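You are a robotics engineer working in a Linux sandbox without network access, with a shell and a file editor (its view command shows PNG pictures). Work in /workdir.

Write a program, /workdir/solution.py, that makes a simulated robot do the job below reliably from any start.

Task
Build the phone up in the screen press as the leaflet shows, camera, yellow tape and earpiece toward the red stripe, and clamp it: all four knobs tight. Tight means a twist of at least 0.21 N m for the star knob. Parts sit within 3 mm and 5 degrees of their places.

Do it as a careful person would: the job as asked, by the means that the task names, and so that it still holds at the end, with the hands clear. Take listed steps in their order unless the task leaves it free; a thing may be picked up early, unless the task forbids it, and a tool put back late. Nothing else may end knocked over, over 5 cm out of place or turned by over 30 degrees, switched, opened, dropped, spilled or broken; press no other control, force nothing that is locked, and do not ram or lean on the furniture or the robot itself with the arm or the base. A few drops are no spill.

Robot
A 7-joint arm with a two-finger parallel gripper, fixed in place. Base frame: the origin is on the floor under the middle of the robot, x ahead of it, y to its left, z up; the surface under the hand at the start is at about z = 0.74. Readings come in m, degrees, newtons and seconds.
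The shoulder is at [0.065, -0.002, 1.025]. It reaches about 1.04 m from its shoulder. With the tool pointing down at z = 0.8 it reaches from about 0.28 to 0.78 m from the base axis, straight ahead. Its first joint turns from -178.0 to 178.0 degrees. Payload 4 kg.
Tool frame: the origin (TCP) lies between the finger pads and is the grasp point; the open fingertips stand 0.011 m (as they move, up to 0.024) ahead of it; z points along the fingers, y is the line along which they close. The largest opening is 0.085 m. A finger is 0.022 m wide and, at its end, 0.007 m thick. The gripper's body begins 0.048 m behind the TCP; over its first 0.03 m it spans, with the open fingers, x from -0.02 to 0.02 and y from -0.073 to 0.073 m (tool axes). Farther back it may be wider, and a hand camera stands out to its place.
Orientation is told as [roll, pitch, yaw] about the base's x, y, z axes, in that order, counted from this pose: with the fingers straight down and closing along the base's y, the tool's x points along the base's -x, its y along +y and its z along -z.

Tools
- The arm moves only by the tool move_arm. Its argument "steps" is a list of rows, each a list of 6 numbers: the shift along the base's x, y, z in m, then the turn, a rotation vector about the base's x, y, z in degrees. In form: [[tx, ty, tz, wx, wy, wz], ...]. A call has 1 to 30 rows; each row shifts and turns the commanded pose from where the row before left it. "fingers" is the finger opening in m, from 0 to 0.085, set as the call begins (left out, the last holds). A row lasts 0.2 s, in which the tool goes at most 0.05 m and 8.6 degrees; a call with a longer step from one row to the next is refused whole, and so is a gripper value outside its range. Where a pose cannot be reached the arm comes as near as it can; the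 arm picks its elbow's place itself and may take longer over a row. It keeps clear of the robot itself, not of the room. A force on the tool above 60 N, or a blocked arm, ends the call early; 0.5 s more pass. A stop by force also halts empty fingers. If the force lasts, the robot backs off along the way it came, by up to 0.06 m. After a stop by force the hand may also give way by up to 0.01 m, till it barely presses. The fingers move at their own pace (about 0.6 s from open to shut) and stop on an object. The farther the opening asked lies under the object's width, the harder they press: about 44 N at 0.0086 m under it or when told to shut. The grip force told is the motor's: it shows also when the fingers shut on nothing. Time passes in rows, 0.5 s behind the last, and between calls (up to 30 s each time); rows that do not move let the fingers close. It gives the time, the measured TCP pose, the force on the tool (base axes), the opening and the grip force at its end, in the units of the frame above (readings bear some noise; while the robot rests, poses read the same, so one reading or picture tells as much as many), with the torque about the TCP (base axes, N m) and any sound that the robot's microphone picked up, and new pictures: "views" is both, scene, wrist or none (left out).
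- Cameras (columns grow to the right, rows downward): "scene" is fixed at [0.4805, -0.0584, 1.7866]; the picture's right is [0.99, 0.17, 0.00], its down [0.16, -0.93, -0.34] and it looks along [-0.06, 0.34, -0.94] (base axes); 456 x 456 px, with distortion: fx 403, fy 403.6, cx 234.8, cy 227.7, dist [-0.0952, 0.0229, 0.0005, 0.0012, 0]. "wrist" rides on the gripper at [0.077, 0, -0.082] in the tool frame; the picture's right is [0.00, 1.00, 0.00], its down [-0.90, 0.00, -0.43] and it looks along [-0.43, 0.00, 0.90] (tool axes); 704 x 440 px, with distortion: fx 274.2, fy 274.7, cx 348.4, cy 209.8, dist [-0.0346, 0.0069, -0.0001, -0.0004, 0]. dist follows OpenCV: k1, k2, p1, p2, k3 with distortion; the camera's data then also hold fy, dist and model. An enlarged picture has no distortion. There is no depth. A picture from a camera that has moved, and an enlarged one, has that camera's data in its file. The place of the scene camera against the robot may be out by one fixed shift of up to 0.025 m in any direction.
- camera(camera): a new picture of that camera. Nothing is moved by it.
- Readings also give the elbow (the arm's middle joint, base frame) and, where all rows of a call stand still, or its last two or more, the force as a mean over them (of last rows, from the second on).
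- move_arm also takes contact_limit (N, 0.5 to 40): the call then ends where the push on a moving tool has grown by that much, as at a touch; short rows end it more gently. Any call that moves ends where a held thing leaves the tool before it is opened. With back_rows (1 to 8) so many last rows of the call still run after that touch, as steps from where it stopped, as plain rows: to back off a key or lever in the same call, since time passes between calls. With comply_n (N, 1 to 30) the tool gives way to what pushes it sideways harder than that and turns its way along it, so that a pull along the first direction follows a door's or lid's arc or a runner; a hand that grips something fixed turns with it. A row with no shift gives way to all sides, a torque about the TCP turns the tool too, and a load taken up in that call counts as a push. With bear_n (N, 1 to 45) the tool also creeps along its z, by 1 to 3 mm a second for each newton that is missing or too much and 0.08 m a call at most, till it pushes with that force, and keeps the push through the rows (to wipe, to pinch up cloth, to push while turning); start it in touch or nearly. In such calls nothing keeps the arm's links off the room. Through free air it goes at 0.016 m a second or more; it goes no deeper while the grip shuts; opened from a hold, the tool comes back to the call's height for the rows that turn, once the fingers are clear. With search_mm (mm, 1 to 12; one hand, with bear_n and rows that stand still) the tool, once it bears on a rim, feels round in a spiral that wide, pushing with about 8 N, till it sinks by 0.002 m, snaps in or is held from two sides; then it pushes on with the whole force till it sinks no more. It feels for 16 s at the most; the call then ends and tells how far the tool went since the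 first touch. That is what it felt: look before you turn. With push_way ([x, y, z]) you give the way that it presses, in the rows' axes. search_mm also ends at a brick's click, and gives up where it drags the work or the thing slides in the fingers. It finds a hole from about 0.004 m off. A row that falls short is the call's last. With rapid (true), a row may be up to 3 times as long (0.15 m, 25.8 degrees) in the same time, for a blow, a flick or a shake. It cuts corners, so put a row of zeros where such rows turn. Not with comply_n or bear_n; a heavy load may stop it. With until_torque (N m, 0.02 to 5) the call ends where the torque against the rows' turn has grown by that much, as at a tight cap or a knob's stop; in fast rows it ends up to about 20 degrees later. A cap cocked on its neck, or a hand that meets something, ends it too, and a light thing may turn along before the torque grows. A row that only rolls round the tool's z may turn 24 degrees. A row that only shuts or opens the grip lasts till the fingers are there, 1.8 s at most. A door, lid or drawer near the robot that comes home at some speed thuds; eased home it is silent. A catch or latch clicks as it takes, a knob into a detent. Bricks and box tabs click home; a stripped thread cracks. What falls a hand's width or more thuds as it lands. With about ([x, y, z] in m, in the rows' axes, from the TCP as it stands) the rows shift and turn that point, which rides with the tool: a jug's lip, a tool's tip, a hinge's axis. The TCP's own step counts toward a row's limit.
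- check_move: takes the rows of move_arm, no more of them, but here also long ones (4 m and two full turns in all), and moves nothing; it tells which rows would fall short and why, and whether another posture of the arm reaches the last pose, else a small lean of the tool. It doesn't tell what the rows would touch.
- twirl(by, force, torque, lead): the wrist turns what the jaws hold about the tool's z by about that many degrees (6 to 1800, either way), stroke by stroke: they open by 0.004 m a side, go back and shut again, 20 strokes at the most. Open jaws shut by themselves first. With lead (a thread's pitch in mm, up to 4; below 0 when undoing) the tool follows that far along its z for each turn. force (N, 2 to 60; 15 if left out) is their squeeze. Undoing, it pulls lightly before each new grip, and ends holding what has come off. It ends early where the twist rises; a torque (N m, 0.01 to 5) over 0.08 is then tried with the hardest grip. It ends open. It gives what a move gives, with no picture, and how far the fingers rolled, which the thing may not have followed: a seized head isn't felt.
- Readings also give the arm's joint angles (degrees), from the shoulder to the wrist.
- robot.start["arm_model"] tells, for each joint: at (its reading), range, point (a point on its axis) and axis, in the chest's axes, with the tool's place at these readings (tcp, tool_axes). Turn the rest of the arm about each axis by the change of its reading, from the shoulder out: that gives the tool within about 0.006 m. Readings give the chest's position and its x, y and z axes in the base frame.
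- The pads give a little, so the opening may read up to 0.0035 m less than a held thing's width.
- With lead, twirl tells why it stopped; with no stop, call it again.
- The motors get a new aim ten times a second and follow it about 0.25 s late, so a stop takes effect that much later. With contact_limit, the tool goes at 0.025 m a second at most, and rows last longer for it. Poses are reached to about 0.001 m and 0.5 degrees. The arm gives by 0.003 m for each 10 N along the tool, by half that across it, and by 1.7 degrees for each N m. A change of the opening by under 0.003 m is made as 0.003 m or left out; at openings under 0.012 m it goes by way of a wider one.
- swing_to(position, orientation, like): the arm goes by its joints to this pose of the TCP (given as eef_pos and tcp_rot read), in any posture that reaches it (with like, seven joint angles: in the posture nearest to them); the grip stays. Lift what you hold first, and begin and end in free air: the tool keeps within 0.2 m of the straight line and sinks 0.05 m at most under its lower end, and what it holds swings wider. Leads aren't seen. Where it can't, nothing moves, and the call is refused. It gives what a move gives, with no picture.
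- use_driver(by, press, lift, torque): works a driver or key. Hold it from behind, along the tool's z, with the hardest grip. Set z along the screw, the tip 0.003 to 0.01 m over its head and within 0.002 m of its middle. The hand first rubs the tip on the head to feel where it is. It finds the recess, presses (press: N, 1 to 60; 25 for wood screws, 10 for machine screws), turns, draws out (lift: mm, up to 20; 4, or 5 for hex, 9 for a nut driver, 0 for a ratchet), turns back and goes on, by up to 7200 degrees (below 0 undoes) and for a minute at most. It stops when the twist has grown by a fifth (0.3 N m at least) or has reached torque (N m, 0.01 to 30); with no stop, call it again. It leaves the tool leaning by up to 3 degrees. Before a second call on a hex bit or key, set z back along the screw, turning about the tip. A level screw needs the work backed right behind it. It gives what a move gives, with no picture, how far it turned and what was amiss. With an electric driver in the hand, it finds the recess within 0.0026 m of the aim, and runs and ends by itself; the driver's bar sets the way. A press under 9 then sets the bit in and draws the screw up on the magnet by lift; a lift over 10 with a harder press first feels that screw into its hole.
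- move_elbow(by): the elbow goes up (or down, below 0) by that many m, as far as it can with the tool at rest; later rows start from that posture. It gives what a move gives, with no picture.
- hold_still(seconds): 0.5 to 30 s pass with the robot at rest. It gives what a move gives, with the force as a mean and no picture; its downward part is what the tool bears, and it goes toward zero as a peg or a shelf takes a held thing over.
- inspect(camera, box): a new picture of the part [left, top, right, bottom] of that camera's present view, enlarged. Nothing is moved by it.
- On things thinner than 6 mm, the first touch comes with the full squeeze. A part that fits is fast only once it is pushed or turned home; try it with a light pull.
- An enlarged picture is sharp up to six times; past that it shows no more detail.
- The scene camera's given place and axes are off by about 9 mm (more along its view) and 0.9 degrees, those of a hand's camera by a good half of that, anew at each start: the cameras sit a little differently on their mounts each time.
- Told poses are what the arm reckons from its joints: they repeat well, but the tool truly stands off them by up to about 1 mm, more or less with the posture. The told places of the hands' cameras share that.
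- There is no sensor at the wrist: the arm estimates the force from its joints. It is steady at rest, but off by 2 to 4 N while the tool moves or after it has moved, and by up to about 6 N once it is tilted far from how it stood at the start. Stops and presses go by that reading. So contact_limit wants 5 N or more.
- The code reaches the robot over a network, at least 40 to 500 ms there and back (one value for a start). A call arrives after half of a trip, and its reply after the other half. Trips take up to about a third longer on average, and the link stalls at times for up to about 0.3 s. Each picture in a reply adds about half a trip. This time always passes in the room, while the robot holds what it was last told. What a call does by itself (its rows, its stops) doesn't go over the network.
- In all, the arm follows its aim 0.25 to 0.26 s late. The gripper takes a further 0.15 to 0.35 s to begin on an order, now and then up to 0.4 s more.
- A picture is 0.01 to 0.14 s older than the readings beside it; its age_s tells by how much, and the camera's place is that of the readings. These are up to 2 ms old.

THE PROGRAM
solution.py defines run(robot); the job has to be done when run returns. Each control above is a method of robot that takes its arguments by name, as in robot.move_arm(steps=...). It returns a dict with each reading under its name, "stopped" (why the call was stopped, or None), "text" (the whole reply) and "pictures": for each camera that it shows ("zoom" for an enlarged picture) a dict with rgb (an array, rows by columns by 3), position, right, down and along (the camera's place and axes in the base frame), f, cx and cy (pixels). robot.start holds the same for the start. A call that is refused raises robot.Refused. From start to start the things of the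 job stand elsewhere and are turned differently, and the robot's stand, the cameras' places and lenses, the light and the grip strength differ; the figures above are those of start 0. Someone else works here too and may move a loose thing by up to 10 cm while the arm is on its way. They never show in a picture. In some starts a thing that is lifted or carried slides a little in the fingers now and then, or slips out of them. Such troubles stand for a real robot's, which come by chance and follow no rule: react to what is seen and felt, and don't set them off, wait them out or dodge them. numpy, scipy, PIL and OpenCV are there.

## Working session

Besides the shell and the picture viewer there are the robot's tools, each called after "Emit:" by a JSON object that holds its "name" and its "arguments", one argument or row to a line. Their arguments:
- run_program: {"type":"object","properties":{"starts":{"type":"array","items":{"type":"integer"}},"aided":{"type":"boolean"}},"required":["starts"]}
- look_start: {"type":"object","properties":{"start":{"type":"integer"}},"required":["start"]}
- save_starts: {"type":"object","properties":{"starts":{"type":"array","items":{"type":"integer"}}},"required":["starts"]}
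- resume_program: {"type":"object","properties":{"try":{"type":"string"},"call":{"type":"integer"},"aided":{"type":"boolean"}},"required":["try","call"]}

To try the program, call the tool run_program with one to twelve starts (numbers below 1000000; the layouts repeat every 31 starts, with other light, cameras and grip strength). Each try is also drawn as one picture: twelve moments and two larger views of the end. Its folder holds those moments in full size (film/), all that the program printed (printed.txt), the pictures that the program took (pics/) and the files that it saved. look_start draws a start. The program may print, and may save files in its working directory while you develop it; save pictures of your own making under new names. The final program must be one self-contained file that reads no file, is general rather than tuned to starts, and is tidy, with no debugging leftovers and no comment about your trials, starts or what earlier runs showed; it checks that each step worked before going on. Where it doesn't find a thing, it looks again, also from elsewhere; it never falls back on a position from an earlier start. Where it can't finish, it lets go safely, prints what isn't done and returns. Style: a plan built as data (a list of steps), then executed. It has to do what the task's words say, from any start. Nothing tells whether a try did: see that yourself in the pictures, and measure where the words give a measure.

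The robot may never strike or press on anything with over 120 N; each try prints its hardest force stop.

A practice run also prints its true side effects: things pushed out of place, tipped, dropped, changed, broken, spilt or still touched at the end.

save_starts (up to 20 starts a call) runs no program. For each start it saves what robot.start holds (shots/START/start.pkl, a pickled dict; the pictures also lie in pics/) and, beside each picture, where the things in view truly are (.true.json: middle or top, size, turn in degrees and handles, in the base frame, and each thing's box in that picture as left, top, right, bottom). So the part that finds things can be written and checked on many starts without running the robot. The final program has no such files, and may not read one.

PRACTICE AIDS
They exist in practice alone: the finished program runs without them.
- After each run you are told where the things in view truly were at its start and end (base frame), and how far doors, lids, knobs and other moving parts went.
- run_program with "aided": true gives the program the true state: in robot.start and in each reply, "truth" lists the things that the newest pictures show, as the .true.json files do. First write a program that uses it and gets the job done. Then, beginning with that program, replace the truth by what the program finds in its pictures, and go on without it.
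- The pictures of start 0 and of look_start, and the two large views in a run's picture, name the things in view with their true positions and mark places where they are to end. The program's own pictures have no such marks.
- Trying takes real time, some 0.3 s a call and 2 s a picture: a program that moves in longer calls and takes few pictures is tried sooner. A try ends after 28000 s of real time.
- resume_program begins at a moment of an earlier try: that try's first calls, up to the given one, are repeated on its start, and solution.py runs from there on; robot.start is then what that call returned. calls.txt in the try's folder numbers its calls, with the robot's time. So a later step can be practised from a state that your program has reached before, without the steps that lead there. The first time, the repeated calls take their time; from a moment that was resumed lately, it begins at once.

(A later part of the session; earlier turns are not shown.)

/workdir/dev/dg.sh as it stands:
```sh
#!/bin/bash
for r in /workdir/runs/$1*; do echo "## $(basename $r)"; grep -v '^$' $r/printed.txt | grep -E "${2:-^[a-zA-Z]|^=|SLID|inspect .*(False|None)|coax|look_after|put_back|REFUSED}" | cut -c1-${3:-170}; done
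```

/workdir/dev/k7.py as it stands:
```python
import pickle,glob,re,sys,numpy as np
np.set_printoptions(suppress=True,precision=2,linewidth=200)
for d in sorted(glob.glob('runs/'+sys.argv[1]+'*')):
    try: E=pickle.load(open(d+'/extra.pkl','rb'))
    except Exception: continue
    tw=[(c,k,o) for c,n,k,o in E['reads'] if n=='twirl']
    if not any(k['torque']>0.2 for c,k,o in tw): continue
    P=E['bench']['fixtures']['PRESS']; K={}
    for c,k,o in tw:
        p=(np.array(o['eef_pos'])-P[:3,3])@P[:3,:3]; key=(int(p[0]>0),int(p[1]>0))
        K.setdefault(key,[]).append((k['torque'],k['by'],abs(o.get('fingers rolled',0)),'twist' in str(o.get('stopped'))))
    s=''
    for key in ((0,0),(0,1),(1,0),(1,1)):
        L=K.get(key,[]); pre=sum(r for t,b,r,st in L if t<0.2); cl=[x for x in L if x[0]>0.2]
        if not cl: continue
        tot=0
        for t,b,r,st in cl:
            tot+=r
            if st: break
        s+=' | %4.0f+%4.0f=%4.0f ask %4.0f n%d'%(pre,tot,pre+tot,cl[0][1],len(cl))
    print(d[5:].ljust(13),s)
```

```bash
cd /workdir; cat src/30_models.py; cat src/20_vision.py
```

```text
# ---------------------------------------------------------------- the things, in mm

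CORNERS = ((-1, -1), (1, -1), (1, 1), (-1, 1))
HOLES = [(65.5 * a, 32.5 * b) for a, b in CORNERS]
STUDS = [(32.0 * a, 47.0 * b) for a, b in CORNERS]
STUD_TOP, PRESS_HEIGHT, WOOD_HEIGHT, REST_HEIGHT = 47.5, 18.0, 8.0, 16.0

# The press has its origin in the middle of its top, and x toward the red stripe.
PRESS = Shape(
    [block(-95, 95, -66, 66, -PRESS_HEIGHT, 0)]
    + [block(x - 11, x + 11, -12, 12, -PRESS_HEIGHT, -9) for x in (-106, 106)]
    + [cylinder(x, y, 4, 0, STUD_TOP - 1, n=12) for x, y in STUDS],
    [Mark(rect(x - 3.2, x + 3.2, y - 3.2, y + 3.2, 0), 'dark') for x, y in HOLES]
    + [Mark(rect(79, 91, -62, 62, 0.1), 'red'), Mark(rect(-95, 95, -66, 66, 0), 'any')]
    + [Mark(circle(x, y, 3.1, STUD_TOP, 16), 'any') for x, y in STUDS],
    pitch=2 * MM,
    pattern=[('red', 82, 88, -56, 56), ('plain', -88, 72, -58, 58), ('plain', 99, 110, -6, 6),
             ('ground', -88, 88, 74, 80), ('ground', -88, 88, -80, -74), ('ground', 101, 106, 20, 60)])

# The tray, the rack and the leaflet have their origin on the table.
_RIM = [('table', -130, 130, 144, 148), ('table', -130, 130, -148, -144), ('table', 144, 148, -130, 130),
        ('table', -148, -144, -130, 130), ('wood', -130, 130, 134, 136), ('wood', -130, 130, -136, -134),
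        ('wood', 134, 136, -130, 130), ('wood', -136, -134, -130, 130)]
TRAY = Shape([block(-140, 140, -140, 140, 0, WOOD_HEIGHT, 'red')]
             + [block(x - 5, x + 5, y - 23, y + 23, 0, REST_HEIGHT) for x in (18, 106) for y in (-89, 2, 93)]
             + [block(-96, -72, y - 4, y + 4, 0, REST_HEIGHT) for y in (-70, -46, 40, 64)], pitch=5 * MM,
             pattern=[('wood', -30, -20, -5, 5), ('red', 10, 114, 72, 112), ('black', 25, 99, -16, 20)] + _RIM)
RACK = Shape([block(-140, 140, -140, 140, 0, WOOD_HEIGHT, 'red'), block(-126.5, 126.5, -128, -89.5, 0, 20.5)]
             + [block(-125, -39, y - 7, y + 7, 0, REST_HEIGHT) for y in (20, 80)], pitch=5 * MM,
             pattern=[('wood', -5, 5, -5, 5), ('plain', -114, -106, 10, 90), ('plain', -58, -50, 10, 90)] + _RIM)
LEAFLET_LEAN = pose(turn(X, 50))
LEAFLET = Shape([Solid(apply(LEAFLET_LEAN, rect(-212, 212, 0, 340, 1)), rect(-212, 212, 0, 220, 0))],
                [Mark(apply(LEAFLET_LEAN, rect(-210, 210, 0, 335, 1.5)), 'grey', (0, 1, 3))], pitch=6 * MM,
                pattern=[('white', -10, 10, 5, 10), ('white', -200, -100, 5, 10), ('white', 100, 200, 5, 10),
                         ('ground', -200, -100, -12, -6), ('ground', 100, 200, -12, -6),
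                         ('ground', -226, -218, 0, 8), ('ground', 218, 226, 0, 8)])


def _stop_arm(x0, x1, y0, y1):
    return Solid(rect(x0, x1, y0, y1, 0), rect(x0, x1, y0, y1, 12),
                 rect(x0 + 1.5, x1 - 1.5, y0 + 1.5, y1 - 1.5, 13.5), tint='blue')


# A corner stop has its origin at the root of its peg, and its arms along x and y.
STOP = Shape(
    [_stop_arm(-6, 15, -6, 3), _stop_arm(-6, 3, 1.5, 15),
     Solid(rect(-3, 3, -3, 3, 0), rect(-3, 3, -3, 3, -8.3), rect(-1.8, 1.8, -1.8, 1.8, -9.5), tint='blue')],
    pitch=0.8 * MM)

# The other parts have their origin in the middle of their underside.
HOUSING = Shape(
    [block(-60, 60, -27, 27, 0, 2), block(-59, 59, 25.8, 29, 0, 8), block(-59, 59, -29, -25.8, 0, 8),
     block(58.8, 62, -26, 26, 0, 8), block(-62, -58.8, -26, 26, 0, 8),
     block(16.2, 20.4, -26, 26, 0, 6.5), block(-59, -42, -26, 26, 0, 6.9)],
    [Mark(rounded(62, 29, 4, 8), 'any'), Mark(rect(-58.8, 58.8, -25.8, 25.8, 8), 'any'),
     Mark(rect(-30.05, -21.85, -20, 20, 2.2), 'light'), Mark(rect(-4.05, 4.15, -20, 20, 2.2), 'light'),
     Mark(rect(-57.8, -43.7, -23.1, 23.1, 7.1), 'blue')], pitch=2 * MM,
    pattern=[('blue', -55, -47, -19, 19), ('plain', -38, 55, -20, 20), ('white', -27, -25, -15, 15),
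             ('white', -1, 1, -15, 15)])

BOARD = Shape(
    [block(-18.5, 18.5, -25.1, 25.1, 0.2, 1.3, 'blue'), block(-16.5, 6.6, -22.1, 22.1, 1.3, 4.1),
     block(8, 16.8, 11.5, 20.3, 1.3, 4.4), block(9.3, 15.7, -20.2, -3.9, 1.3, 2.6)],
    [Mark(rect(-16.5, 6.6, -22.1, 22.1, 4.1), '-blue'), Mark(rect(8, 16.8, 11.5, 20.3, 4.4), 'any'),
     Mark(rect(9.3, 15.7, -20.2, -3.9, 2.6), 'warm')], pitch=1.2 * MM,
    pattern=[('plain', -13, 3, -18, 18), ('blue', 10, 16, 0, 8), ('ground', 23, 26, -22, 22),
             ('ground', -26, -23, -22, 22), ('ground', -15, 15, 30, 33), ('ground', -15, 15, -33, -30)])

BATTERY = Shape(
    [Solid(rect(-28.2, 28.2, -25, 25, 0.2), rect(-28.2, 28.2, -25, 25, 4.2),
           rect(-27.8, 27.8, -24.6, 24.6, 4.55), tint='any')],
    [Mark(rect(-26.3, 19.1, -23.1, 23.1, 4.6), 'any', (0, 2, 3)),
     Mark(rect(19.1, 27.9, -24.5, 24.5, 4.6), 'yellow')],
    pattern=[('yellow', 22, 25, -20, 20), ('white', -23, 15, -20, 20), ('plain', -23, -20, -20, 20)])

SCREEN = Shape(
    [Solid(rounded(62, 29, 4, 0), rounded(62, 29, 4, 3.2), tint='any')],
    [Mark(rect(-44.3, 44.1, -24.1, 24.1, 3.3), 'dark'), Mark(rect(50.9, 53.1, -7.4, 7.4, 3.3), 'dark'),
     Mark(rect(-55.3, -49.9, -7.6, 7.6, 3.3), 'dark'), Mark(circle(52.4, 14.4, 1.7, 3.3, 16), 'dark')],
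    pitch=2 * MM,
    pattern=[('black', -40, 40, -20, 20), ('white', 48, 59, -25, -12), ('white', 48, 59, 18, 25),
             ('white', -59, -48, -25, -12), ('white', -59, -48, 12, 25)])

PAD = Shape([block(-62, 62, -29, 29, 0, 8.8, 'red')], pitch=2 * MM,
            pattern=[('red', -40, 40, -24, 24), ('red', 50, 58, -25, 25), ('red', -58, -50, -25, 25)])
SQUASHED_PAD = Shape([block(-62, 62, -27.5, 27.5, 0, 8.8, 'red')], pitch=2 * MM)

BAR = Shape(
    [block(-10, 10, -60, 60, 0, 10, 'any')],
    [Mark(ring[::way], 'any') for z, way in ((10, 1), (0, -1))
     for ring in (rect(-10, 10, -60, 60, z), rect(-60, 60, 0, 10, 10 * way)[:, [2, 0, 1]],
                  circle(0, -47, 4.8, z), circle(0, 47, 4.8, z))],
    pattern=[('plain', -6, 6, -38, 38), ('plain', -6, 6, 54, 56), ('plain', -6, 6, -56, -54),
             ('ground', 16, 19, -50, 50), ('ground', -19, -16, -50, 50),
             ('ground', -6, 6, 67, 70), ('ground', -6, 6, -70, -67)])

SPACER = Shape(
    [cylinder(0, 0, 9.5, 0, 10, 'yellow')],
    [Mark(circle(0, 0, 4.6, 10), 'any'), Mark(circle(0, 0, 4.6, 0)[::-1], 'any')], pitch=0.8 * MM)


def _star(degrees, z, inset=0.0):
    a = np.radians(degrees)
    radius = 13.3 + 1.55 * np.cos(6 * a) - inset
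    return np.c_[radius * np.cos(a), radius * np.sin(a), np.full(len(a), z)] * MM


def _star_piece(degrees):
    return Solid(_star(degrees, 8.2, 0.6), _star(degrees, 8.8), _star(degrees, 19.4), _star(degrees, 20, 0.6),
                 tint='dark')


_LOBE = np.array([-25, -12, -6, 0, 6, 12, 25])
KNOB = Shape(
    [_star_piece(np.r_[_LOBE, _LOBE + 180] + k) for k in (0, 60, 120)]
    + [_star_piece(np.r_[25:360:60, 35:360:60]), cylinder(0, 0, 8, 0, 8.2, 'yellow', 24)],
    [Mark(circle(0, 0, 8, 0)[::-1], 'any'), Mark(_star(np.arange(0, 360, 4), 20, 0.4), 'any')], pitch=0.9 * MM)


# ---------------------------------------------------------------- pictures

def _ratio(a, b):
    return (a - b) / (a + b + 16)


CHANNELS = {
    'light': lambda r, g, b: np.log(r + g + b + 40) / 3,
    'dark': lambda r, g, b: -np.log(r + g + b + 40) / 3,
    'blue': lambda r, g, b: _ratio(b, 0.75 * g + 0.25 * r),
    'yellow': lambda r, g, b: _ratio(np.minimum(g, 1.2 * r), b),
    'red': lambda r, g, b: _ratio(r, g),
    'warm': lambda r, g, b: _ratio(r, b),
    'grey': lambda r, g, b: -np.hypot(r - 1.06 * g, b - 0.96 * g) / (r + g + 16),
}


TABLE_HUE, WOOD_HUE, PAD_HUE = (-0.33, -0.09), (0.26, -0.36), (0.8, -0.5)


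def white_balance(rgb):
    """Gains for red, green and blue that give the table in a picture its usual hue, log(r / g) and log(b / g)."""
    r, g, b = cv2.split(cv2.GaussianBlur(np.float32(rgb), (0, 0), 1.5) + 6)
    ticks = np.arange(-0.4, 0.41, 0.02)
    counts = np.histogram2d(np.log(r / g).ravel() - TABLE_HUE[0], np.log(b / g).ravel() - TABLE_HUE[1],
                            [np.r_[ticks - 0.01, 0.41]] * 2)[0]
    likely = cv2.GaussianBlur(counts, (0, 0), 1.5) * np.exp(-np.add.outer(ticks ** 2, ticks ** 2) / 0.05)
    red, blue = ticks[np.array(np.unravel_index(likely.argmax(), likely.shape))]
    gains = np.exp([-red, 0, -blue])
    return np.float32(gains / gains.min())


class View:
    """A picture with its camera. `mount` corrects the told camera pose, in the camera's axes."""

    def __init__(self, picture, mount=np.eye(4), gains=np.ones(3, np.float32)):
        self.rgb, self.gains = picture['rgb'], gains
        self.size = np.array(self.rgb.shape[1::-1])
        axes = np.column_stack([picture['right'], picture['down'], picture['along']])
        self.told = pose(Rotation.from_matrix(axes).as_matrix(), picture['position'])
        self.T = self.told @ mount
        self.f = np.array([picture['f'], picture.get('fy', picture['f'])])
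        self.c = np.array([picture['cx'], picture['cy']])
        self.dist = np.array(picture.get('dist', np.zeros(5)), float)
        self.hand, self._cache = [], {}

    @property
    def eye(self):
        return self.T[:3, 3]

    def project(self, points):
        d = (np.asarray(points, float) - self.eye) @ self.T[:3, :3]
        depth = np.maximum(d[..., 2], 1e-4)
        x, y = d[..., 0] / depth, d[..., 1] / depth
        if self.dist.any():
            k1, k2, p1, p2, k3 = self.dist
            r2 = np.minimum(x * x + y * y, 3.0)
            gain = 1 + r2 * (k1 + r2 * (k2 + r2 * k3))
            x, y = (x * gain + 2 * p1 * x * y + p2 * (r2 + 2 * x * x),
                    y * gain + 2 * p2 * x * y + p1 * (r2 + 2 * y * y))
        return np.stack([x, y], -1) * self.f + self.c

    def rays(self, pixels):
        pixels = (np.asarray(pixels, float).reshape(-1, 1, 2) - self.c) / self.f
        xy = cv2.undistortPoints(pixels, np.eye(3), self.dist)[:, 0]
        return unit(np.c_[xy, np.ones(len(xy))] @ self.T[:3, :3].T)

    def on_level(self, pixels, z):
        rays = self.rays(pixels)
        return self.eye + rays * (z - self.eye[2]) / np.minimum(rays[:, 2:], -1e-3)

    def scale(self, point):
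        """Pixels per metre at a point."""
        return self.f[0] / max((point - self.eye) @ self.T[:3, 2], 0.01)

    def shows(self, pixels, border=0):
        return ((pixels >= border) & (pixels <= self.size - 1 - border)).all(-1)

    def smooth(self, blur):
        if ('rgb', blur) not in self._cache:
            self._cache['rgb', blur] = cv2.GaussianBlur(np.minimum(self.rgb * self.gains, 255), (0, 0), blur)
        return self._cache['rgb', blur]

    def channel(self, tint, blur=0.8):
        if (tint, blur) not in self._cache:
            rgb = self.smooth(blur)
            if tint == 'any':
                colour = [CHANNELS[c](*cv2.split(rgb)) for c in ('light', 'red', 'warm')]
                self._cache[tint, blur] = np.dstack(colour)
            else:
                self._cache[tint, blur] = CHANNELS[tint](*cv2.split(rgb))
        return self._cache[tint, blur]

    def sample(self, image, pixels):
        pixels = pixels.astype(np.float32)
        return cv2.remap(image, pixels[..., 0], pixels[..., 1], cv2.INTER_LINEAR,
                         borderMode=cv2.BORDER_REPLICATE)

    def cover(self, placed, grow=0):
        """The mask of the pixels that placed solids, [(solid, pose), ...], cover."""
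        mask = np.zeros(self.rgb.shape[:2], np.uint8)
        for solid, T in placed:
            pixels = np.clip(self.project(apply(T, solid.points)), -5000, 5000)
            cv2.fillConvexPoly(mask, cv2.convexHull(np.int32(np.round(pixels * 8))), 1, shift=3)
        if grow:
            mask = cv2.dilate(mask, np.ones((2 * grow + 1,) * 2, np.uint8))
        return mask > 0


def placed(shape, T):
    return [(solid, T) for solid in shape.solids]


def along_ring(ring, pitch, sides=None):
    """Evenly spread points on a closed ring, and the ring's direction at each."""
    steps = np.roll(ring, -1, 0) - ring
    ends = np.cumsum(np.linalg.norm(steps, axis=1))
    count = max(16, int(ends[-1] / pitch))
    at = (np.arange(count) + 0.5) * ends[-1] / count
    side = np.searchsorted(ends, at)
    if sides is not None:
        at, side = at[np.isin(side, sides)], side[np.isin(side, sides)]
    way = unit(steps[side])
    return ring[side] + steps[side] - way * (ends[side] - at)[:, None], way


def edges_in_view(shape, T, view, others=()):
    """Visible points on a shape's edges: (points, pixels, outward normals, channels)."""
    eye = apply(inv(T), view.eye)
    points, ways, tints = [], [], []
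    for solid in shape.solids:
        if solid.tint:
            pixels = view.project(apply(T, solid.points)).astype(np.float32)
            ring = solid.points[cv2.convexHull(pixels, clockwise=True, returnPoints=False)[:, 0]]
            if len(ring) < 3:
                continue
            p, way = along_ring(ring, shape.pitch)
            outside = p + unit(np.cross(way, eye - p)) * 0.4 * MM
            free = np.ones(len(p), bool)
            for other in shape.solids:
                if other is not solid:
                    reach = 2.0 if other.tint == solid.tint else 1.0
                    free &= ~other.hides(eye, eye + (outside - eye) * reach, 0)
            points.append(p[free]), ways.append(way[free]), tints.append([solid.tint] * free.sum())
    for mark in shape.marks:
        normal = unit(np.cross(mark.ring, np.roll(mark.ring, -1, 0)).sum(0))
        if normal @ unit(eye - mark.ring.mean(0)) > 0.15:
            p, way = along_ring(mark.ring, shape.pitch, mark.sides)
            free = ~np.any([solid.hides(eye, p) for solid in shape.solids], 0)
            points.append(p[free]), ways.append(way[free]), tints.append([mark.tint] * free.sum())
    if not points:
        return np.zeros((0, 3)), np.zeros((0, 2)), np.zeros((0, 2)), np.zeros(0, str)
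    points, ways, tints = np.vstack(points), np.vstack(ways), np.array(sum(tints, []), str)
    world = apply(T, points)
    pixels = view.project(world)
    tangent = view.project(apply(T, points + ways * 0.1 * MM)) - pixels
    keep = view.shows(pixels, 4)
    for solid, where in list(others) + view.hand:
        back = inv(where)
        keep &= ~solid.hides(apply(back, view.eye), apply(back, world), 0.4 * MM)
    normals = unit(np.c_[-tangent[:, 1], tangent[:, 0]])
    return points[keep], pixels[keep], normals[keep], tints[keep]


def find_edges(view, pixels, normals, tints, reach):
    """For each point, the offset (pixels) to the edge along its normal and the edge's contrast."""
    step = max(0.5, reach / 14)
    blur = next((b for b in (0.7, 1.4, 2.8) if b >= step), 5.6)
    span = max(1, int(round(1.3 * blur / step)))
    half = int(np.ceil(reach / step)) + 1
    offsets = np.arange(-half - span, half + span + 1) * step
    sideways = np.c_[normals[:, 1], -normals[:, 0]] * 1.5 * blur
    line = pixels[:, None] + normals[:, None] * offsets[:, None]
    drop = np.zeros((len(pixels), 2 * half + 1))
    for tint in set(tints):
        some = tints == tint
        image = view.channel(tint.lstrip('-'), blur)
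        profile = sum(view.sample(image, line[some] + k * sideways[some, None]) for k in (-1, 0, 1)) / 3
        change = profile[:, :-2 * span] - profile[:, 2 * span:]
        sign = -1 if tint.startswith('-') else 1
        drop[some] = np.linalg.norm(change, axis=2) if tint == 'any' else sign * change
    offsets = offsets[span + 1:-span - 1]
    before, here, after = drop[:, :-2], drop[:, 1:-1], drop[:, 2:]
    peaks = np.where((here >= before) & (here > after), np.maximum(here, 0), 0)
    best = (np.sqrt(peaks) * np.exp(-0.5 * (offsets / reach) ** 2)).argmax(1)
    a, b, c = (v[np.arange(len(best)), best] for v in (before, here, after))
    fine = np.clip(0.5 * (a - c) / np.minimum(a - 2 * b + c, -1e-9), -0.5, 0.5)
    return offsets[best] + fine * step, peaks[np.arange(len(best)), best]


@dataclass
class Matches:
    """Edge points of a shape, each with the line in a picture that it was found on."""
    view: View
    points: np.ndarray
    normals: np.ndarray
    lines: np.ndarray
    weights: np.ndarray
    scale: float

    def errors(self, T):
        pixels = self.view.project(apply(T, self.points))
        return ((pixels * self.normals).sum(1) - self.lines) / self.scale


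def match(shape, T, view, reach, others=()):
    points, pixels, normals, tints = edges_in_view(shape, T, view, others)
    scale = view.scale(apply(T, shape.middle))
    offsets, contrast = np.zeros((2, len(points)))
    if len(points):
        offsets, contrast = find_edges(view, pixels, normals, tints, max(reach * scale, 2.0))
    weights = np.clip((contrast - 0.012) / 0.04, 0, 1)
    return Matches(view, points, normals, (pixels * normals).sum(1) + offsets, weights, scale)


@dataclass
class Fit:
    """A pose, and the share of the edges that bear it out: of all, and of those across the worst direction."""
    T: np.ndarray
    score: float
    worst: float = 0.0

    @property
    def trust(self):
        return min(self.score, 1.6 * self.worst)


def best_of(fits):
    return max(fits, key=lambda result: result.score)


def belief(T, shift, spin, axes=np.eye(3)):
    """A prior: pose T, within so many mm along and so many degrees about each of the axes."""
    stiff = np.zeros((6, 6))
    stiff[:3, :3] = (axes / (np.array(shift) * MM)).T
    stiff[3:, 3:] = (axes / np.radians(spin)).T
    return T, stiff


def spinning(prior):
    """The same prior, but open to any turn about the pose's own z."""
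    T, stiff = prior
    axis = np.r_[0, 0, 0, T[:3, 2]]
    return T, stiff - 0.99 * np.outer(stiff @ axis, axis)


def fit(shape, T, views, reaches=(4, 2, 1, 0.5), prior=None, others=(), slack=0.0):
    """Refine a pose until the shape's edges lie on those in the pictures.

    `reaches` tell how far (mm) edges are looked for, `slack` how far (mm) a camera may stand off.
    """
    centre, stiff = prior or belief(T, (30, 30, 30), (60, 60, 60))
    offsets = np.zeros((len(views), 3))
    known = np.diag(np.r_[np.zeros(6), np.full(offsets.size, (max(slack, 1e-3) * MM) ** -2.0)])
    known[:6, :6] = stiff.T @ stiff
    for reach in np.array(reaches) * MM:
        found = [match(shape, shifted(T, by), view, reach, others) for view, by in zip(views, offsets)]
        weights = np.concatenate([m.weights for m in found])
        source = np.concatenate([np.full(len(m.points), k) for k, m in enumerate(found)])
        pixel = np.array([1 / m.scale for m in found])[source]
        if weights.sum() < 6:
            return Fit(T, 0.0)

        def errors(T):
            return np.concatenate([m.errors(shifted(T, by)) for m, by in zip(found, offsets)])

        for tolerance in (0.6, 0.35, 0.2, 0.2):
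            e = errors(T)
            J = np.column_stack([(errors(nudged(T, d)) - e) / 1e-5 for d in np.eye(6) * 1e-5])
            J = np.hstack([J] + [J[:, :3] * (source == k)[:, None] for k in range(len(views))])
            width = np.maximum(reach * tolerance, 0.6 * pixel)
            w = weights / (1 + (e / width) ** 2) ** 2 / (0.25 * MM + pixel + 0.3 * reach) ** 2
            now = np.r_[difference(T, centre), offsets.ravel()]
            d = -np.linalg.solve(J.T @ (J * w[:, None]) + known, J.T @ (w * e) + known @ now)
            T, offsets = nudged(T, d[:6]), offsets + d[6:].reshape(-1, 3)
    good = (np.abs(errors(T)) < 0.12 * MM + 0.7 * pixel) & (weights > 0.15)
    across, spare = J[:, :3], 3 * np.eye(3)
    shares = np.linalg.solve(across.T @ across + spare, across[good].T @ across[good] + spare * good.mean())
    return Fit(T, good.mean(), np.linalg.eigvals(shares).real.min())


def slide(shape, T, views, spread, others=(), axes=(X, Y)):
    """Shift a pose by up to `spread` mm along two axes, to where its edges meet the most contrast."""
    step = max(0.8, spread / 12) * MM
    ticks = np.arange(-spread * MM, spread * MM + step / 2, step)
    shifts = np.array(list(product(ticks, ticks))) @ np.array(axes)
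    total, count = np.zeros(len(shifts)), 0
    for view in views:
        points, _, normals, tints = edges_in_view(shape, T, view, others)
        span = 0.6 * step * view.scale(apply(T, shape.middle))
        blur = next((b for b in (0.7, 1.4, 2.8) if b >= 0.6 * span), 5.6)
        for tint in set(tints):
            some = np.flatnonzero(tints == tint)[::2]
            line = view.project(apply(T, points[some]) + shifts[:, None])
            image = view.channel(tint.lstrip('-'), blur)
            change = view.sample(image, line - normals[some] * span) - view.sample(image, line + normals[some] * span)
            change = np.linalg.norm(change, axis=2) if tint == 'any' else -change if tint[0] == '-' else change
            total += np.sqrt(np.clip((change - 0.008) / 0.06, 0, 1)).sum(1)
            count += len(some)
    return Fit(shifted(T, shifts[total.argmax()]), total.max() / max(count, 1))


def locate(shape, T, views, spread, prior, others=(), yaws=(0,), axes=(X, Y)):
    """Fit a shape that lies within `spread` mm of a pose."""
    first = best_of(slide(shape, T @ flat(0, 0, 0, yaw), views, spread, others, axes) for yaw in yaws)
    reaches = [reach for reach in (3, 1.5) if reach < spread / 3] + [1.2, 0.7, 0.4]
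    return fit(shape, first.T, views, reaches, prior, others, 0.4 if len(views) > 1 else 0)


def hunt(shape, guesses, views, spread, others):
    """Fits of a flat shape that lies near one of many poses, at any tilt: first to one picture, then to all."""
    starts = []
    for result in sorted((slide(shape, T, views[:1], spread, others) for T in guesses), key=lambda f: -f.score):
        if len(starts) < 8 and all(np.greater(apart(result.T, T), (7 * MM, 5)).any() for T in starts):
            starts.append(result.T)
    for T in starts:
        T = fit(shape, T, views[:1], (4, 3, 2, 1), belief(T, (10, 10, 5), (12, 12, 8)), others).T
        ray = unit(views[0].eye - T[:3, 3])
        T = slide(shape, T, views[1:], 15, others, (ray, 0.1 * np.cross(ray, X))).T
        yield fit(shape, T, views, (4, 2.5, 1.5, 1, 0.5), belief(T, (5, 5, 5), (12, 12, 5)), others, 0.4)
```

```bash
cd /workdir; cat dev/off.py; cat dev/mp.py; cat dev/last.sh; ls runs/072_start56; ls runs/072_start56/pics | sed -n '120,135p'; python3 dev/mp.py 072_start56 124 125 126 127
```

```text
import sys,time; sys.path.insert(0,'/workdir/dev')
from viz import *
S=load('89'); np.set_printoptions(suppress=True,precision=1,linewidth=170)
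nm=lambda sh:[n for n in dir(S) if getattr(S,n) is sh][0]
def get(r): return run_of(sorted(glob.glob('/workdir/runs/%s*'%r))[0])
class Rob:
    def __init__(s,start): s.start=start
def worker(L,E,k):
    w=S.Worker(Rob(E['start'])); b=bench_of(S,L[k]['bench']); b.shoulder=w.bench.shoulder; b.spots=E['bench']['spots']; w.bench=b
    a=w.arm; a.mount,a.offset,a.camera=E['mount'],E['offset'],E['camera']
    return w
def at_call(w,E,c):
    o=[r for r in E['reads'] if r[0]<=c and 'tcp_rot' in r[3]][-1][3]; w.arm.note(dict(o,stopped=None)); w.arm.aim=w.arm.T
def show(T): return '%s yaw %.1f tilt %.1f'%(np.round(T[:3,3]*1000,1),S.heading(T[:3,0]),S.angle(T[:3,2],S.Z))
def step_of(sh): return [s for s in S.PLAN if getattr(s,'shape',None) is sh][0]
import sys, cv2, numpy as np
run=sys.argv[1]; names=sys.argv[2:]
ims=[]
for n in names:
    import glob
    f=glob.glob(f'/workdir/runs/{run}*/pics/{n}_*.png')
    f=[x for x in f]
    im=cv2.imread(sorted(f)[0]); s=400/im.shape[0]; im=cv2.resize(im,None,fx=s,fy=s)
    cv2.putText(im,n,(5,20),0,0.7,(0,0,255),2); ims.append(im)
rows=[];row=[];w=0
for im in ims:
    if w+im.shape[1]>1700: rows.append(row);row=[];w=0
    row.append(im);w+=im.shape[1]
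rows.append(row)
rows=[np.hstack(r) for r in rows]; W=max(r.shape[1] for r in rows)
cv2.imwrite('/workdir/dev/m.png',np.vstack([np.pad(r,((0,0),(0,W-r.shape[1]),(0,0))) for r in rows]))
#!/bin/bash
cd /workdir; date; N=$(ls runs | tail -1 | cut -c1-3); dev/dg.sh $N '^[a-zA-Z]{2}[^n]|^t |^done: clamp$|not done|inspect .*(False|None)|coax|dislodge|put_back|left the tool|Error' 200 | cut -c1-170 | head -120; python3 dev/k7.py $N
calls.txt
extra.pkl
film
film.png
log.pkl
pics
printed.txt
solution.py
1124_zoom.png
1125_zoom.json
1125_zoom.png
117_zoom.json
117_zoom.png
1206_zoom.json
1206_zoom.png
1207_zoom.json
1207_zoom.png
1212_zoom.json
1212_zoom.png
1213_zoom.json
1213_zoom.png
1214_zoom.json
1214_zoom.png
1215_zoom.jsonTraceback (most recent call last):
  File "/workdir/dev/mp.py", line 8, in <module>
    im=cv2.imread(sorted(f)[0]); s=400/im.shape[0]; im=cv2.resize(im,None,fx=s,fy=s)
                  ~~~~~~~~~^^^
IndexError: list index out of range
```

```bash
cd /workdir; cat src/80_work.py; cat src/58_plan.py; cat src/90_run.py
```

```text
# ---------------------------------------------------------------- picking up and setting in

YIELD, FREE_TWIST = 0.3 * MM, 0.08


@dataclass
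class Held:
    """A part in the fingers: its pose in the tool's frame, and the tool's pose where it was picked up."""
    thing: Thing
    T: np.ndarray
    width: float
    source: np.ndarray

    @property
    def shape(self):
        return self.thing.shape


class Handler(Finder):
    """Picks parts up and puts them down."""

    def pick(self, thing, move):
        """Grip a measured part and lift it."""
        arm, bench, shape = self.arm, self.bench, thing.shape
        arm.fingers(move.width + move.play)
        self.travel(thing.T @ move.grip @ pose(p=-APPROACH * Z))
        prior = belief(thing.T, (2, 2, 0.03), (0.03, 0.03, 0.03 if shape is SPACER else 2))
        result = locate(shape, thing.T, [self.close_up(thing)], 4, prior, bench.bodies(thing))
        if result.score < 0.4 or apart(result.T, thing.T)[0] > 3 * MM:
            thing.measured = False
            raise Trouble('the part is not where it was')
        thing.T = result.T
        T = thing.T @ move.grip
        arm.line(T @ pose(p=-10 * MM * Z), 0.01, contact_limit=10)
        arm.line(T, 2 * MM, contact_limit=8)
        if apart(arm.T, T)[0] > 2 * MM:
            arm.line(T @ pose(p=-APPROACH * Z))
            raise Trouble('the fingers met something on their way to the part')
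        if shallow(shape, move.grip, move.width):
            arm.shift(-3.5 * MM * Z, 0.5 * MM, contact_limit=5)
        arm.fingers(move.width - squeeze(shape, move.width))
        off = difference(inv(arm.T) @ thing.T, inv(move.grip)) * [1, 0, 1, 0, 1, 0]
        self.held = Held(thing, nudged(inv(move.grip), off), move.width, arm.T)
        bench.loose.remove(thing)
        self.regard(True)
        if not arm.shift(0.012 * Z, 0.004, contact_limit=20):
            raise Trouble('the part is stuck')
        arm.shift(0.018 * Z, 0.01)
        thing.tries = 0

    def regard(self, fresh=False):
        """Measure how the part sits in the fingers.

        One picture shows well where a part is across the line of sight, but poorly how far off
        it is. So its height is taken as it was, unless it has slid, and then it has slid downward.
        """
        arm, held = self.arm, self.held
        if abs(arm.opening - held.width + 1.5 * MM) > 3.5 * MM or arm.reading['gripper_force'] < 3:
            raise Slip('the part is not in the fingers')
        arm.rest()
        shape, large = SQUASHED_PAD if held.shape is PAD else held.shape, held.shape in FLAT_PARTS
        views, others = [arm.zoom(apply(arm.T @ held.T, shape.points), 0.012)], self.bench.bodies()
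        T, across = arm.T @ held.T, arm.T[:3, 1]
        ahead = unit(np.cross(across, Z))
        axes = np.column_stack([ahead, across, np.cross(ahead, across)])

        def near(start, spread, prior):
            prior, yaws = (spinning(prior), SPINS[KNOB] - 30) if shape is KNOB else (prior, (0,))
            return locate(shape, start, views, spread, prior, others, yaws, axes.T[:2])

        result = near(T, 4, belief(T, (3, 1, 0.03), (0.15, 0.1, 1) if large else (0.3, 0.7, 0.7), axes))
        moved = not fresh and abs((result.T - T)[:3, 3] @ ahead) > 1 * MM
        if moved or result.score < 0.6:
            prior = belief(T, (2 if large else 0.3, 1, 5), (1, 15, 2), axes)
            slides = [*product((0, -4, -8, 4), (0, -7, 7)), *product([0], (22, -22, 40, -40))]
            starts = [nudged(T, np.r_[axes[:, 2] * sunk * MM, across * np.radians(tip)]) for sunk, tip in slides]
            slid = best_of(near(start, 6, prior) for start in starts)
            if slid.score > result.score + (-0.1 if moved else 0.15):
                result = slid
        if result.score > 0.42:
            held.T = inv(arm.T) @ result.T
        if result.score <= 0.42 or angle(held.T[:3, 2], (inv(held.source) @ held.thing.T)[:3, 2]) > 25:
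            raise Trouble('the part does not sit in the fingers as it should')
        return result

    def let_go(self, way=None):
        arm, held = self.arm, self.held
        held.thing.T, self.held = arm.T @ held.T, None
        arm.fingers(max(held.width + NARROW_PLAY, arm.opening))
        arm.shift(-APPROACH * arm.T[:3, 2] if way is None else way, 0.008)

    def lay_down(self, T):
        """Lower the hand to a pose, or till the part touches, and leave the part there to be measured anew."""
        arm, thing = self.arm, self.held.thing
        arm.line(shifted(T, 9 * MM * Z), 0.005, contact_limit=10)
        arm.line(T, 1 * MM, contact_limit=5)
        self.let_go()
        if thing.shape in SMALL_PARTS:
            thing.T, thing.measured, thing.doubt = pose(p=thing.middle), False, -1.0
        self.bench.loose.append(thing)

    def set_down(self, goal):
        """Put the held part on a bare spot."""
        self.travel(shifted(goal @ inv(self.held.T), 0.02 * Z))
        self.regard()
        self.lay_down(goal @ inv(self.held.T))

    def put_back(self):
        """Return the held part to where it was picked up."""
        arm, source = self.arm, self.held.source
        arm.shift(Z * max(self.bench.level + 0.115 - arm.T[2, 3], 0), 0.01)
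        self.travel(shifted(source, 0.03 * Z))
        self.lay_down(source)

    def drag(self, thing, way, spin=0.0):
        """Press on a part with the shut fingers and draw it along."""
        arm, obstacles = self.arm, self.bench.firm(thing)
        top = np.r_[thing.middle[:2], apply(thing.T, thing.shape.points)[:, 2].max()]
        if thing.shape in FLAT_PARTS:
            top = thing.middle + Z / (2 * np.abs(thing.T[2, :3]) / np.ptp(thing.shape.points, axis=0)).max()
        options = []
        for lean, yaw, ahead in product((0, 15, -15, 30), range(0, 360, 30), (0, 6 * MM)):
            R = self.leaning(top, lean) @ turn(Z, yaw + heading(self.bench.press[:3, 0])) @ DOWN
            T = pose(R, top + ahead * unit(way) - R[:, 2] * fingertip(0) + Z * 8 * MM * abs(np.sin(np.radians(lean))))
            stops = [shifted(T, by) for by in (0.05 * Z, 0 * Z, way / 2, way)]
            postures = [arm.chain.posture(stop, 1) for stop in stops]
            if all(joints is not None for joints in postures):
                room = clearance(np.vstack([apply(stop, hand_skin(0)) for stop in stops]), obstacles, 4 * MM)
                cost = (ahead / 6 - room) / MM + abs(lean) / 15 + np.abs(postures[0] - arm.joints).max() / 200
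                options += [(cost, len(options), T)] * bool(room > 0)
        if not options:
            raise Trouble('the hand has no room at the part')
        T = min(options)[2]
        arm.fingers(0)
        self.travel(shifted(T, 0.05 * Z))
        arm.line(shifted(T, 4 * MM * Z), 0.01, contact_limit=8)
        arm.line(shifted(T, -6 * MM * Z), 1 * MM, contact_limit=5)
        end = nudged(arm.aim, np.r_[way, 0, 0, np.radians(spin)])
        arm.rows(rows_between(arm.aim, end, np.linalg.norm(way) / 14, 1) + [REST] * 2, bear_n=6)
        arm.shift(0.05 * Z, 0.008)

    def dislodge(self, thing, step):
        """Draw a part that cannot be gripped to a better place; a flat part to one where it can."""
        start, ways = thing.T, self.bench.ways_out(thing)

        def frees(way):
            thing.T = shifted(start, way)
            return Chooser(self.arm.chain, self.bench, thing, step).choose()

        way = next(filter(frees, ways if thing.shape in FLAT_PARTS else ()), ways[0])
        thing.T = start
        self.drag(thing, way)
        self.bench.loose.remove(thing)
        thing.T = shifted(start, way)
        self.look_after(thing)

    def look_after(self, thing):
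        """Look where a part has got to that has left the fingers."""
        bench, place = self.bench, apply(thing.T, thing.shape.middle)
        if thing.shape in FLAT_PARTS:
            thing.T, thing.measured, thing.doubt = flat(*place[:2], bench.ground(place), yaw_of(thing.T)), False, -1.0
            bench.loose.append(thing)
        else:
            self.look_at(np.r_[place[:2], bench.level], (0.28, 0.24))
            views = [self.arm.picture()]
            bench.refresh(views, place, 0.22)
            bench.find_strays(thing.shape, views)


# ---------------------------------------------------------------- setting parts in

class Worker(Handler):
    """Does the steps of the plan."""

    def sight(self, guide):
        """The pose of the press or of a part built in, as the camera sees it from here."""
        view = self.arm.zoom(apply(guide.T, guide.shape.points))
        others = [(solid, thing.T) for thing in self.bench.built if thing is not guide for solid in thing.solids]
        others += placed(self.held.shape, self.arm.T @ self.held.T) if self.held else []
        result = fit(guide.shape, guide.T, [view], (2.5, 1.5, 0.8, 0.5),
                     belief(guide.T, (1, 1, 0.2), (0.05, 0.05, 0.3)), others)
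        return result.T if result.score > 0.5 else guide.T

    def bring(self, move):
        """Carry the held part over its seat."""
        self.travel(move.gate @ inv(self.held.T))
        if self.held.shape in PHONE_PARTS:
            self.regard()
            self.arm.line(shifted(move.goal, Z * (move.gate - move.goal)[2, 3]) @ inv(self.held.T), 0.015)

    def line_up(self, step, goal):
        """Hold the part right over its seat; tells the tool's pose at the seat and how high it must stay over that."""
        arm, bench, held, guide = self.arm, self.bench, self.held, self.bench.guide(step)
        for count in range(6):
            self.regard()
            goal = step.nearest(goal, arm.T @ held.T)
            T = self.sight(guide) @ inv(guide.T) @ goal @ inv(held.T)
            drop = step.thread * MM
            if held.shape in FLAT_PARTS:
                drop = headroom(T, (arm.opening, held.width + NARROW_PLAY), bench.firm())
            if drop == np.inf:
                raise Trouble('the hand has no room at the seat')
            over = shifted(T, max((step.entry + 3.5) * MM, drop) * Z)
            within = (0.4 + 0.1 * count) * step.margin * MM
            if count and arm.misses(over) < within and abs((over - arm.T)[2, 3]) < 1.5 * MM:
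                break
            arm.settle(over, 0.35 * step.margin * MM)
        return T, drop

    def lower(self, level, push):
        """Sink to a level in short steps, giving way to a sloping rim; tells how far over it the hand was held up."""
        arm, give = self.arm, push * YIELD
        while True:
            lag = arm.T[:3, 3] - arm.aim[:3, 3]
            left = arm.aim[2, 3] - level + give
            if lag[2] > max(give, 2 * MM):
                arm.rest()
                lag = arm.T[:3, 3] - arm.aim[:3, 3]
            if lag[2] > max(give, 2 * MM) or left < 1 * MM:
                return arm.T[2, 3] - level
            aside = lag * [1, 1, 0] * (lag[2] > 1.2 * MM)
            if not arm.shift(aside - min(left, 2.5 * MM) * Z, 1.3 * MM):
                return arm.T[2, 3] - level

    def set_in(self, step, goal):
        """Lower the held part into its seat and let it go."""
        arm, held = self.arm, self.held
        for _ in range(4):
            T, drop = self.line_up(step, goal)
            level, allowed = T[2, 3] + drop, max(0.4 * (step.entry * MM - drop), 2.5 * MM)
            push = step.push if drop <= step.thread * MM else 0
            if self.lower(level, push) > allowed and held.shape not in PHONE_PARTS:
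                arm.rows([REST] * 3, bear_n=10, search_mm=3)
                self.lower(level, push)
            self.regard()
            if (arm.T @ held.T - goal)[2, 3] - drop < allowed:
                break
            arm.shift(Z * (T[2, 3] + (step.entry + 8) * MM - arm.aim[2, 3]), 0.004)
        else:
            raise Trouble('the part does not go into its seat')
        if step.thread:
            held.thing.wound = self.twirl(step.thread / 2 / LEAD * 360, FREE_TWIST)[1]
        self.let_go(0.04 * Z)

    def twirl(self, degrees, torque):
        """Screw a knob down; tells whether the twist rose to the torque, and how far the fingers rolled."""
        arm, rolled = self.arm, 0.0
        for _ in range(4):
            by = float(min(degrees - rolled, 1800))
            reading = arm.note(arm.robot.twirl(by=by, force=15, torque=torque, lead=LEAD))
            arm.aim = arm.T
            rolled += abs(reading.get('fingers rolled', degrees))
            if reading['stopped'] or rolled > degrees - 100:
                break
        return 'twist' in str(reading['stopped']), rolled

    def measure(self, thing, step, goal, views):
        """The fit of a part that was let go over its seat. A flat part may ride on a rim."""
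        shape = thing.shape
        starts = [goal] if shape is not KNOB else [shifted(goal, lift * MM * Z) for lift in (1, 4, 7)]
        for way in np.r_[goal[:3, :2].T, -goal[:3, :2].T] if shape in PHONE_PARTS else ():
            slope = step.entry * MM / np.ptp(apply(goal, shape.points) @ way)
            starts.append(nudged(goal, np.r_[way * 2 * MM + Z * step.entry * MM / 2, np.cross(way, Z) * slope]))
        prior = belief(goal, (3, 3, 3), (5, 5, 60 if shape is KNOB else 3))
        others, yaws = self.bench.bodies(thing), SPINS[KNOB] if shape is KNOB else (0,)
        return max((locate(shape, T, views, 2.5, prior, others, yaws) for T in starts), key=lambda result: result.trust)

    def inspect(self, thing, step, goal):
        """Look at a part from a few sides; tells whether it sits in its seat, or None if it is not seen there."""
        bench, shape, views = self.bench, thing.shape, []
        for count in range(1, 5):
            if count > 1:
                self.look_at(apply(goal, shape.middle), (0.19, 0.23), views)
            press = self.sight(Thing(PRESS, bench.press))
            views.append(self.arm.zoom(apply(goal, shape.points), 0.012))
            views[-1].T = bench.press @ inv(press) @ views[-1].T
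            if count > 1:
                result = self.measure(thing, step, goal, views)
                if result.trust > 0.5 and step.holds(goal, result.T):
                    thing.T = shifted(step.nearest(goal, result.T), (result.T - goal)[:3, 3] * [1, 1, shape is KNOB])
                    return True
                if result.trust > 0.5 and count > 2:
                    thing.T = result.T
                    return False

    def check(self, thing, step, goal):
        """See to it that a part sits in its seat, and list it as built in."""
        bench, thing.T = self.bench, goal
        bench.built.append(thing)
        seated = self.inspect(thing, step, goal)
        for _ in range(4):
            if seated is False and step.thread and gap(thing.T[:3, 3], goal[:3, 3]) < 3 * MM:
                self.turn_knob(thing, 720, FREE_TWIST)
                seated = self.inspect(thing, step, goal)
        if seated:
            return bench.set_downs.clear()
        bench.built.remove(thing)
        if seated is None:
            self.look_after(thing)
        else:
            bench.loose.append(thing)
        raise Trouble('the part does not sit in its seat')

    def coax(self, thing, step, goal):
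        """Draw a flat part that rides on a rim into its seat."""
        if not step.holds(goal, thing.T):
            d = difference(goal, thing.T)
            self.drag(thing, (d[:3] + unit(d[:3] * [1, 1, 0]) * 1.5 * MM) * [1, 1, 0], np.degrees(d[5]))
        self.bench.loose.remove(thing)
        self.check(thing, step, goal)

    def carry(self, thing, step, move):
        """Make a move, and see where the part ends."""
        self.bench.failed_grips.append(thing.T @ move.grip)
        try:
            self.pick(thing, move)
            if move.final:
                self.bring(move)
                self.set_in(step, move.goal)
            else:
                self.bench.set_downs.append((move.grip[:3, 1], move.goal[2, :3]))
                self.set_down(step.nearest(move.goal, move.goal @ move.grip @ self.held.T))
        except Slip:
            if self.held:
                self.let_go(0.05 * Z)
            if not move.final or gap(thing.T[:3, 3], move.goal[:3, 3]) > 0.015:
                self.look_after(thing)
                raise
        self.bench.failed_grips.pop()
        if move.final:
            self.check(thing, step, move.goal)

    def advance(self, step):
        """Take one part of a step to its seat, or to where it can be gripped better."""
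        thing = self.find(step.shape)
        thing.tries += 1
        if thing.tries > 12:
            raise Hopeless('the part cannot be got hold of')
        goal = step.nearest(self.bench.vacant(step)[0], thing.T)
        slides = thing.shape is not PAD and thing.tries < 6 and np.less(apart(thing.T, goal), (0.045, 20)).all()
        if thing.shape in PHONE_PARTS and (slides or step.holds(goal, thing.T)):
            return self.coax(thing, step, goal)
        move = thing.tries != 8 and Chooser(self.arm.chain, self.bench, thing, step).choose()
        return self.carry(thing, step, move) if move else self.dislodge(thing, step)

    def free_hand(self):
        if self.held:
            thing = self.held.thing
            try:
                self.put_back()
            except Slip:
                self.let_go(0.05 * Z)
                self.look_after(thing)

    def fit_parts(self, step):
        for _ in range(8 + 8 * len(step.seats)):
            try:
                self.free_hand()
                self.advance(step)
            except Hopeless:
                raise
            except Trouble as trouble:
                print(f'{step.name}: {trouble}; trying again')
            if not self.bench.vacant(step):
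                return
        raise Trouble('too many tries')

    def turn_knob(self, knob, degrees, torque):
        """Turn a knob that sits on its stud; tells whether it held against the torque."""
        arm, R = self.arm, turn(Z, heading(self.outward(knob.middle)) - 90) @ DOWN
        T = pose(R, apply(knob.T, [0, 0, 5 * MM + fingertip(0.0285)]))
        arm.fingers(0.042)
        self.travel(shifted(T, 0.03 * Z))
        arm.line(T, 0.005, contact_limit=10)
        if apart(arm.T, T)[0] > 3 * MM:
            arm.shift(0.03 * Z)
            raise Trouble('the fingers met something on their way to the knob')
        held, rolled = self.twirl(degrees, torque)
        left = knob.T[2, 3] - (self.bench.press @ KNOBS.seats[0])[2, 3]
        knob.T, knob.wound = shifted(knob.T, -Z * min(rolled / 360 * LEAD * MM, left)), knob.wound + rolled
        arm.shift(0.03 * Z, 0.01)
        return held and rolled < 35

    def free_turn(self, knob, goal, step):
        """How far a knob can be run down freely. The count of its turns is trusted if the pictures bear it out."""
        seen, counted = (knob.T - goal)[2, 3] / MM, step.knobs.thread - knob.wound / 360 * LEAD
        left = counted if abs(counted - seen) < 0.75 else seen - 0.45
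        return max(left - step.gap, 0) / LEAD * 360

    def clamp(self, step):
        bench = self.bench
        seats = [bench.press @ step.knobs.seats[k] for k in (0, 2, 1, 3)]
        knobs = [min(bench.built, key=lambda thing: (thing.shape is not KNOB, apart(thing.T, T)[0])) for T in seats]
        for torque in step.torques:
            turns = [step.turn + self.free_turn(knob, T, step) for knob, T in zip(knobs, seats)]
            try:
                if all([self.turn_knob(knob, degrees, torque) for knob, degrees in zip(knobs, turns)]):
                    break
            except Trouble as trouble:
                print(f'{step.name}: {trouble}; trying again')
        else:
            raise Trouble('the knobs do not get tight')
        if not all(self.inspect(knob, replace(step.knobs, thread=0), T) for knob, T in zip(knobs, seats)):
            raise Trouble('a knob is tight, but not seen to bear on its spacer')

    def do(self, step):
        {Surveying: self.take_stock, Fitting: self.fit_parts, Clamping: self.clamp}[type(step)](step)

    def take_stock(self, step):
        for left in range(step.tries - 1, -1, -1):
            try:
                return self.survey()
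            except Trouble as trouble:
                if not left:
                    raise
                print(f'{step.name}: {trouble}; trying again')

    def retire(self):
        """Put down what is held and take the hand clear."""
        try:
            self.free_hand()
            self.travel(self.aloft(heading(self.outward(self.arm.T[:3, 3])), 0.45))
        except (Trouble, self.arm.robot.Refused) as trouble:
            print(f'going clear: {trouble}')
            if self.held:
                self.lay_down(shifted(self.arm.T, Z * (self.bench.level + 0.03 - self.arm.T[2, 3])))
            self.arm.shift(0.08 * Z, 0.01, contact_limit=10)


# ---------------------------------------------------------------- the job

ANY_YAW, LEAD = tuple(range(0, 360, 30)), 1.25


@dataclass(eq=False)
class Surveying:
    """The press, the other fixtures and the parts are found."""
    name: str
    tries: int


@dataclass(eq=False)
class Fitting:
    """A step of the leaflet: parts of one shape, and their seats on the press.

    `entry`: how high (mm) over its seat a part first meets anything.
    `margin`: how far (mm) beside its seat it still finds its way in.
    `thread`: how much (mm) of that way it is screwed.
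    `push`: the force (N) that takes it down.
    `yaws`: the turns about z that leave it the same.
    `lean`: how far the hand may lean while it sets the part in.
    `guide`: the thing whose edges show where the seat is.
    """
    name: str
    shape: Shape
    seats: list
    entry: float
    margin: float = 1.4
    thread: float = 0.0
    push: float = 6.0
    yaws: tuple = (0,)
    lean: float = 16.0
    guide: Shape = PRESS

    def nearest(self, goal, T):
        """A seat, turned as near to pose T as leaves the part the same."""
        way = (inv(goal) @ T)[:3, 0]
        yaws = [heading(way)] if self.yaws is ANY_YAW else self.yaws
        return goal @ flat(0, 0, 0, max(yaws, key=lambda yaw: turn(Z, yaw)[:, 0] @ way))

    def holds(self, goal, T):
        """Whether a part at pose T sits in a seat."""
        off = (apply(T, self.shape.points) - apply(self.nearest(goal, T), self.shape.points)) / MM
        return np.hypot(*off.T[:2]).max() < 3 and off[:, 2].max() < 2.2 + 0.6 * self.thread


@dataclass(eq=False)
class Clamping:
    """The knobs are turned crosswise, round by round, till all hold against the round's torque (N m).

    Within `gap` mm of its spacer a knob gets only `turn` degrees a round, so that the bars stay level.
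    The later rounds ask for less, since the pads of a weak hand slip on a knob that is well tight.
    """
    name: str
    knobs: Fitting
    gap: float
    turn: float
    torques: tuple


def seat(x, y, z, yaw=0):
    return flat(x * MM, y * MM, z * MM, yaw)


KNOBS = Fitting('star knobs', KNOB, [seat(x, y, 40.1) for x, y in STUDS], 7.4, thread=6.4, push=4, yaws=ANY_YAW, lean=1)
PLAN = [
    Surveying('survey', tries=3),
    Fitting('corner stops', STOP, [seat(x, y, 0, 90 * k) for k, (x, y) in enumerate(HOLES)], 9.5, push=10, lean=23),
    Fitting('housing', HOUSING, [seat(0, 0, 0)], 13.5),
    Fitting('logic board', BOARD, [seat(39.6, 0, 2.2)], 5.8, margin=0.8, guide=HOUSING),
    Fitting('battery', BATTERY, [seat(-12.95, 0, 2.2)], 5.8, margin=0.8, guide=HOUSING),
    Fitting('screen', SCREEN, [seat(0, 0, 8)], 5.5),
    Fitting('pressure pad', PAD, [seat(0, 0, 11.3)], 2.2, yaws=(0, 180)),
    Fitting('clamp bars', BAR, [seat(x, 0, 20.1) for x in (-32, 32)], 27.4, yaws=(0, 180)),
    Fitting('spacers', SPACER, [seat(x, y, 30.1) for x, y in STUDS], 17.4, yaws=ANY_YAW, lean=23),
    KNOBS,
    Clamping('clamp', KNOBS, gap=0.65, turn=70, torques=(0.4,) * 4 + (0.31,) * 3 + (0.26,) * 10)]


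def run(robot):
    """Work through the plan. Whatever stops it, the hand lets go and goes clear."""
    worker, steps = Worker(robot), list(PLAN)
    try:
        while steps:
            worker.do(steps[0])
            print('done:', steps.pop(0).name)
    except Exception as trouble:
        print(f'stopped: {trouble!r}')
        print('not done:', ', '.join(step.name for step in steps))
    worker.retire()
```

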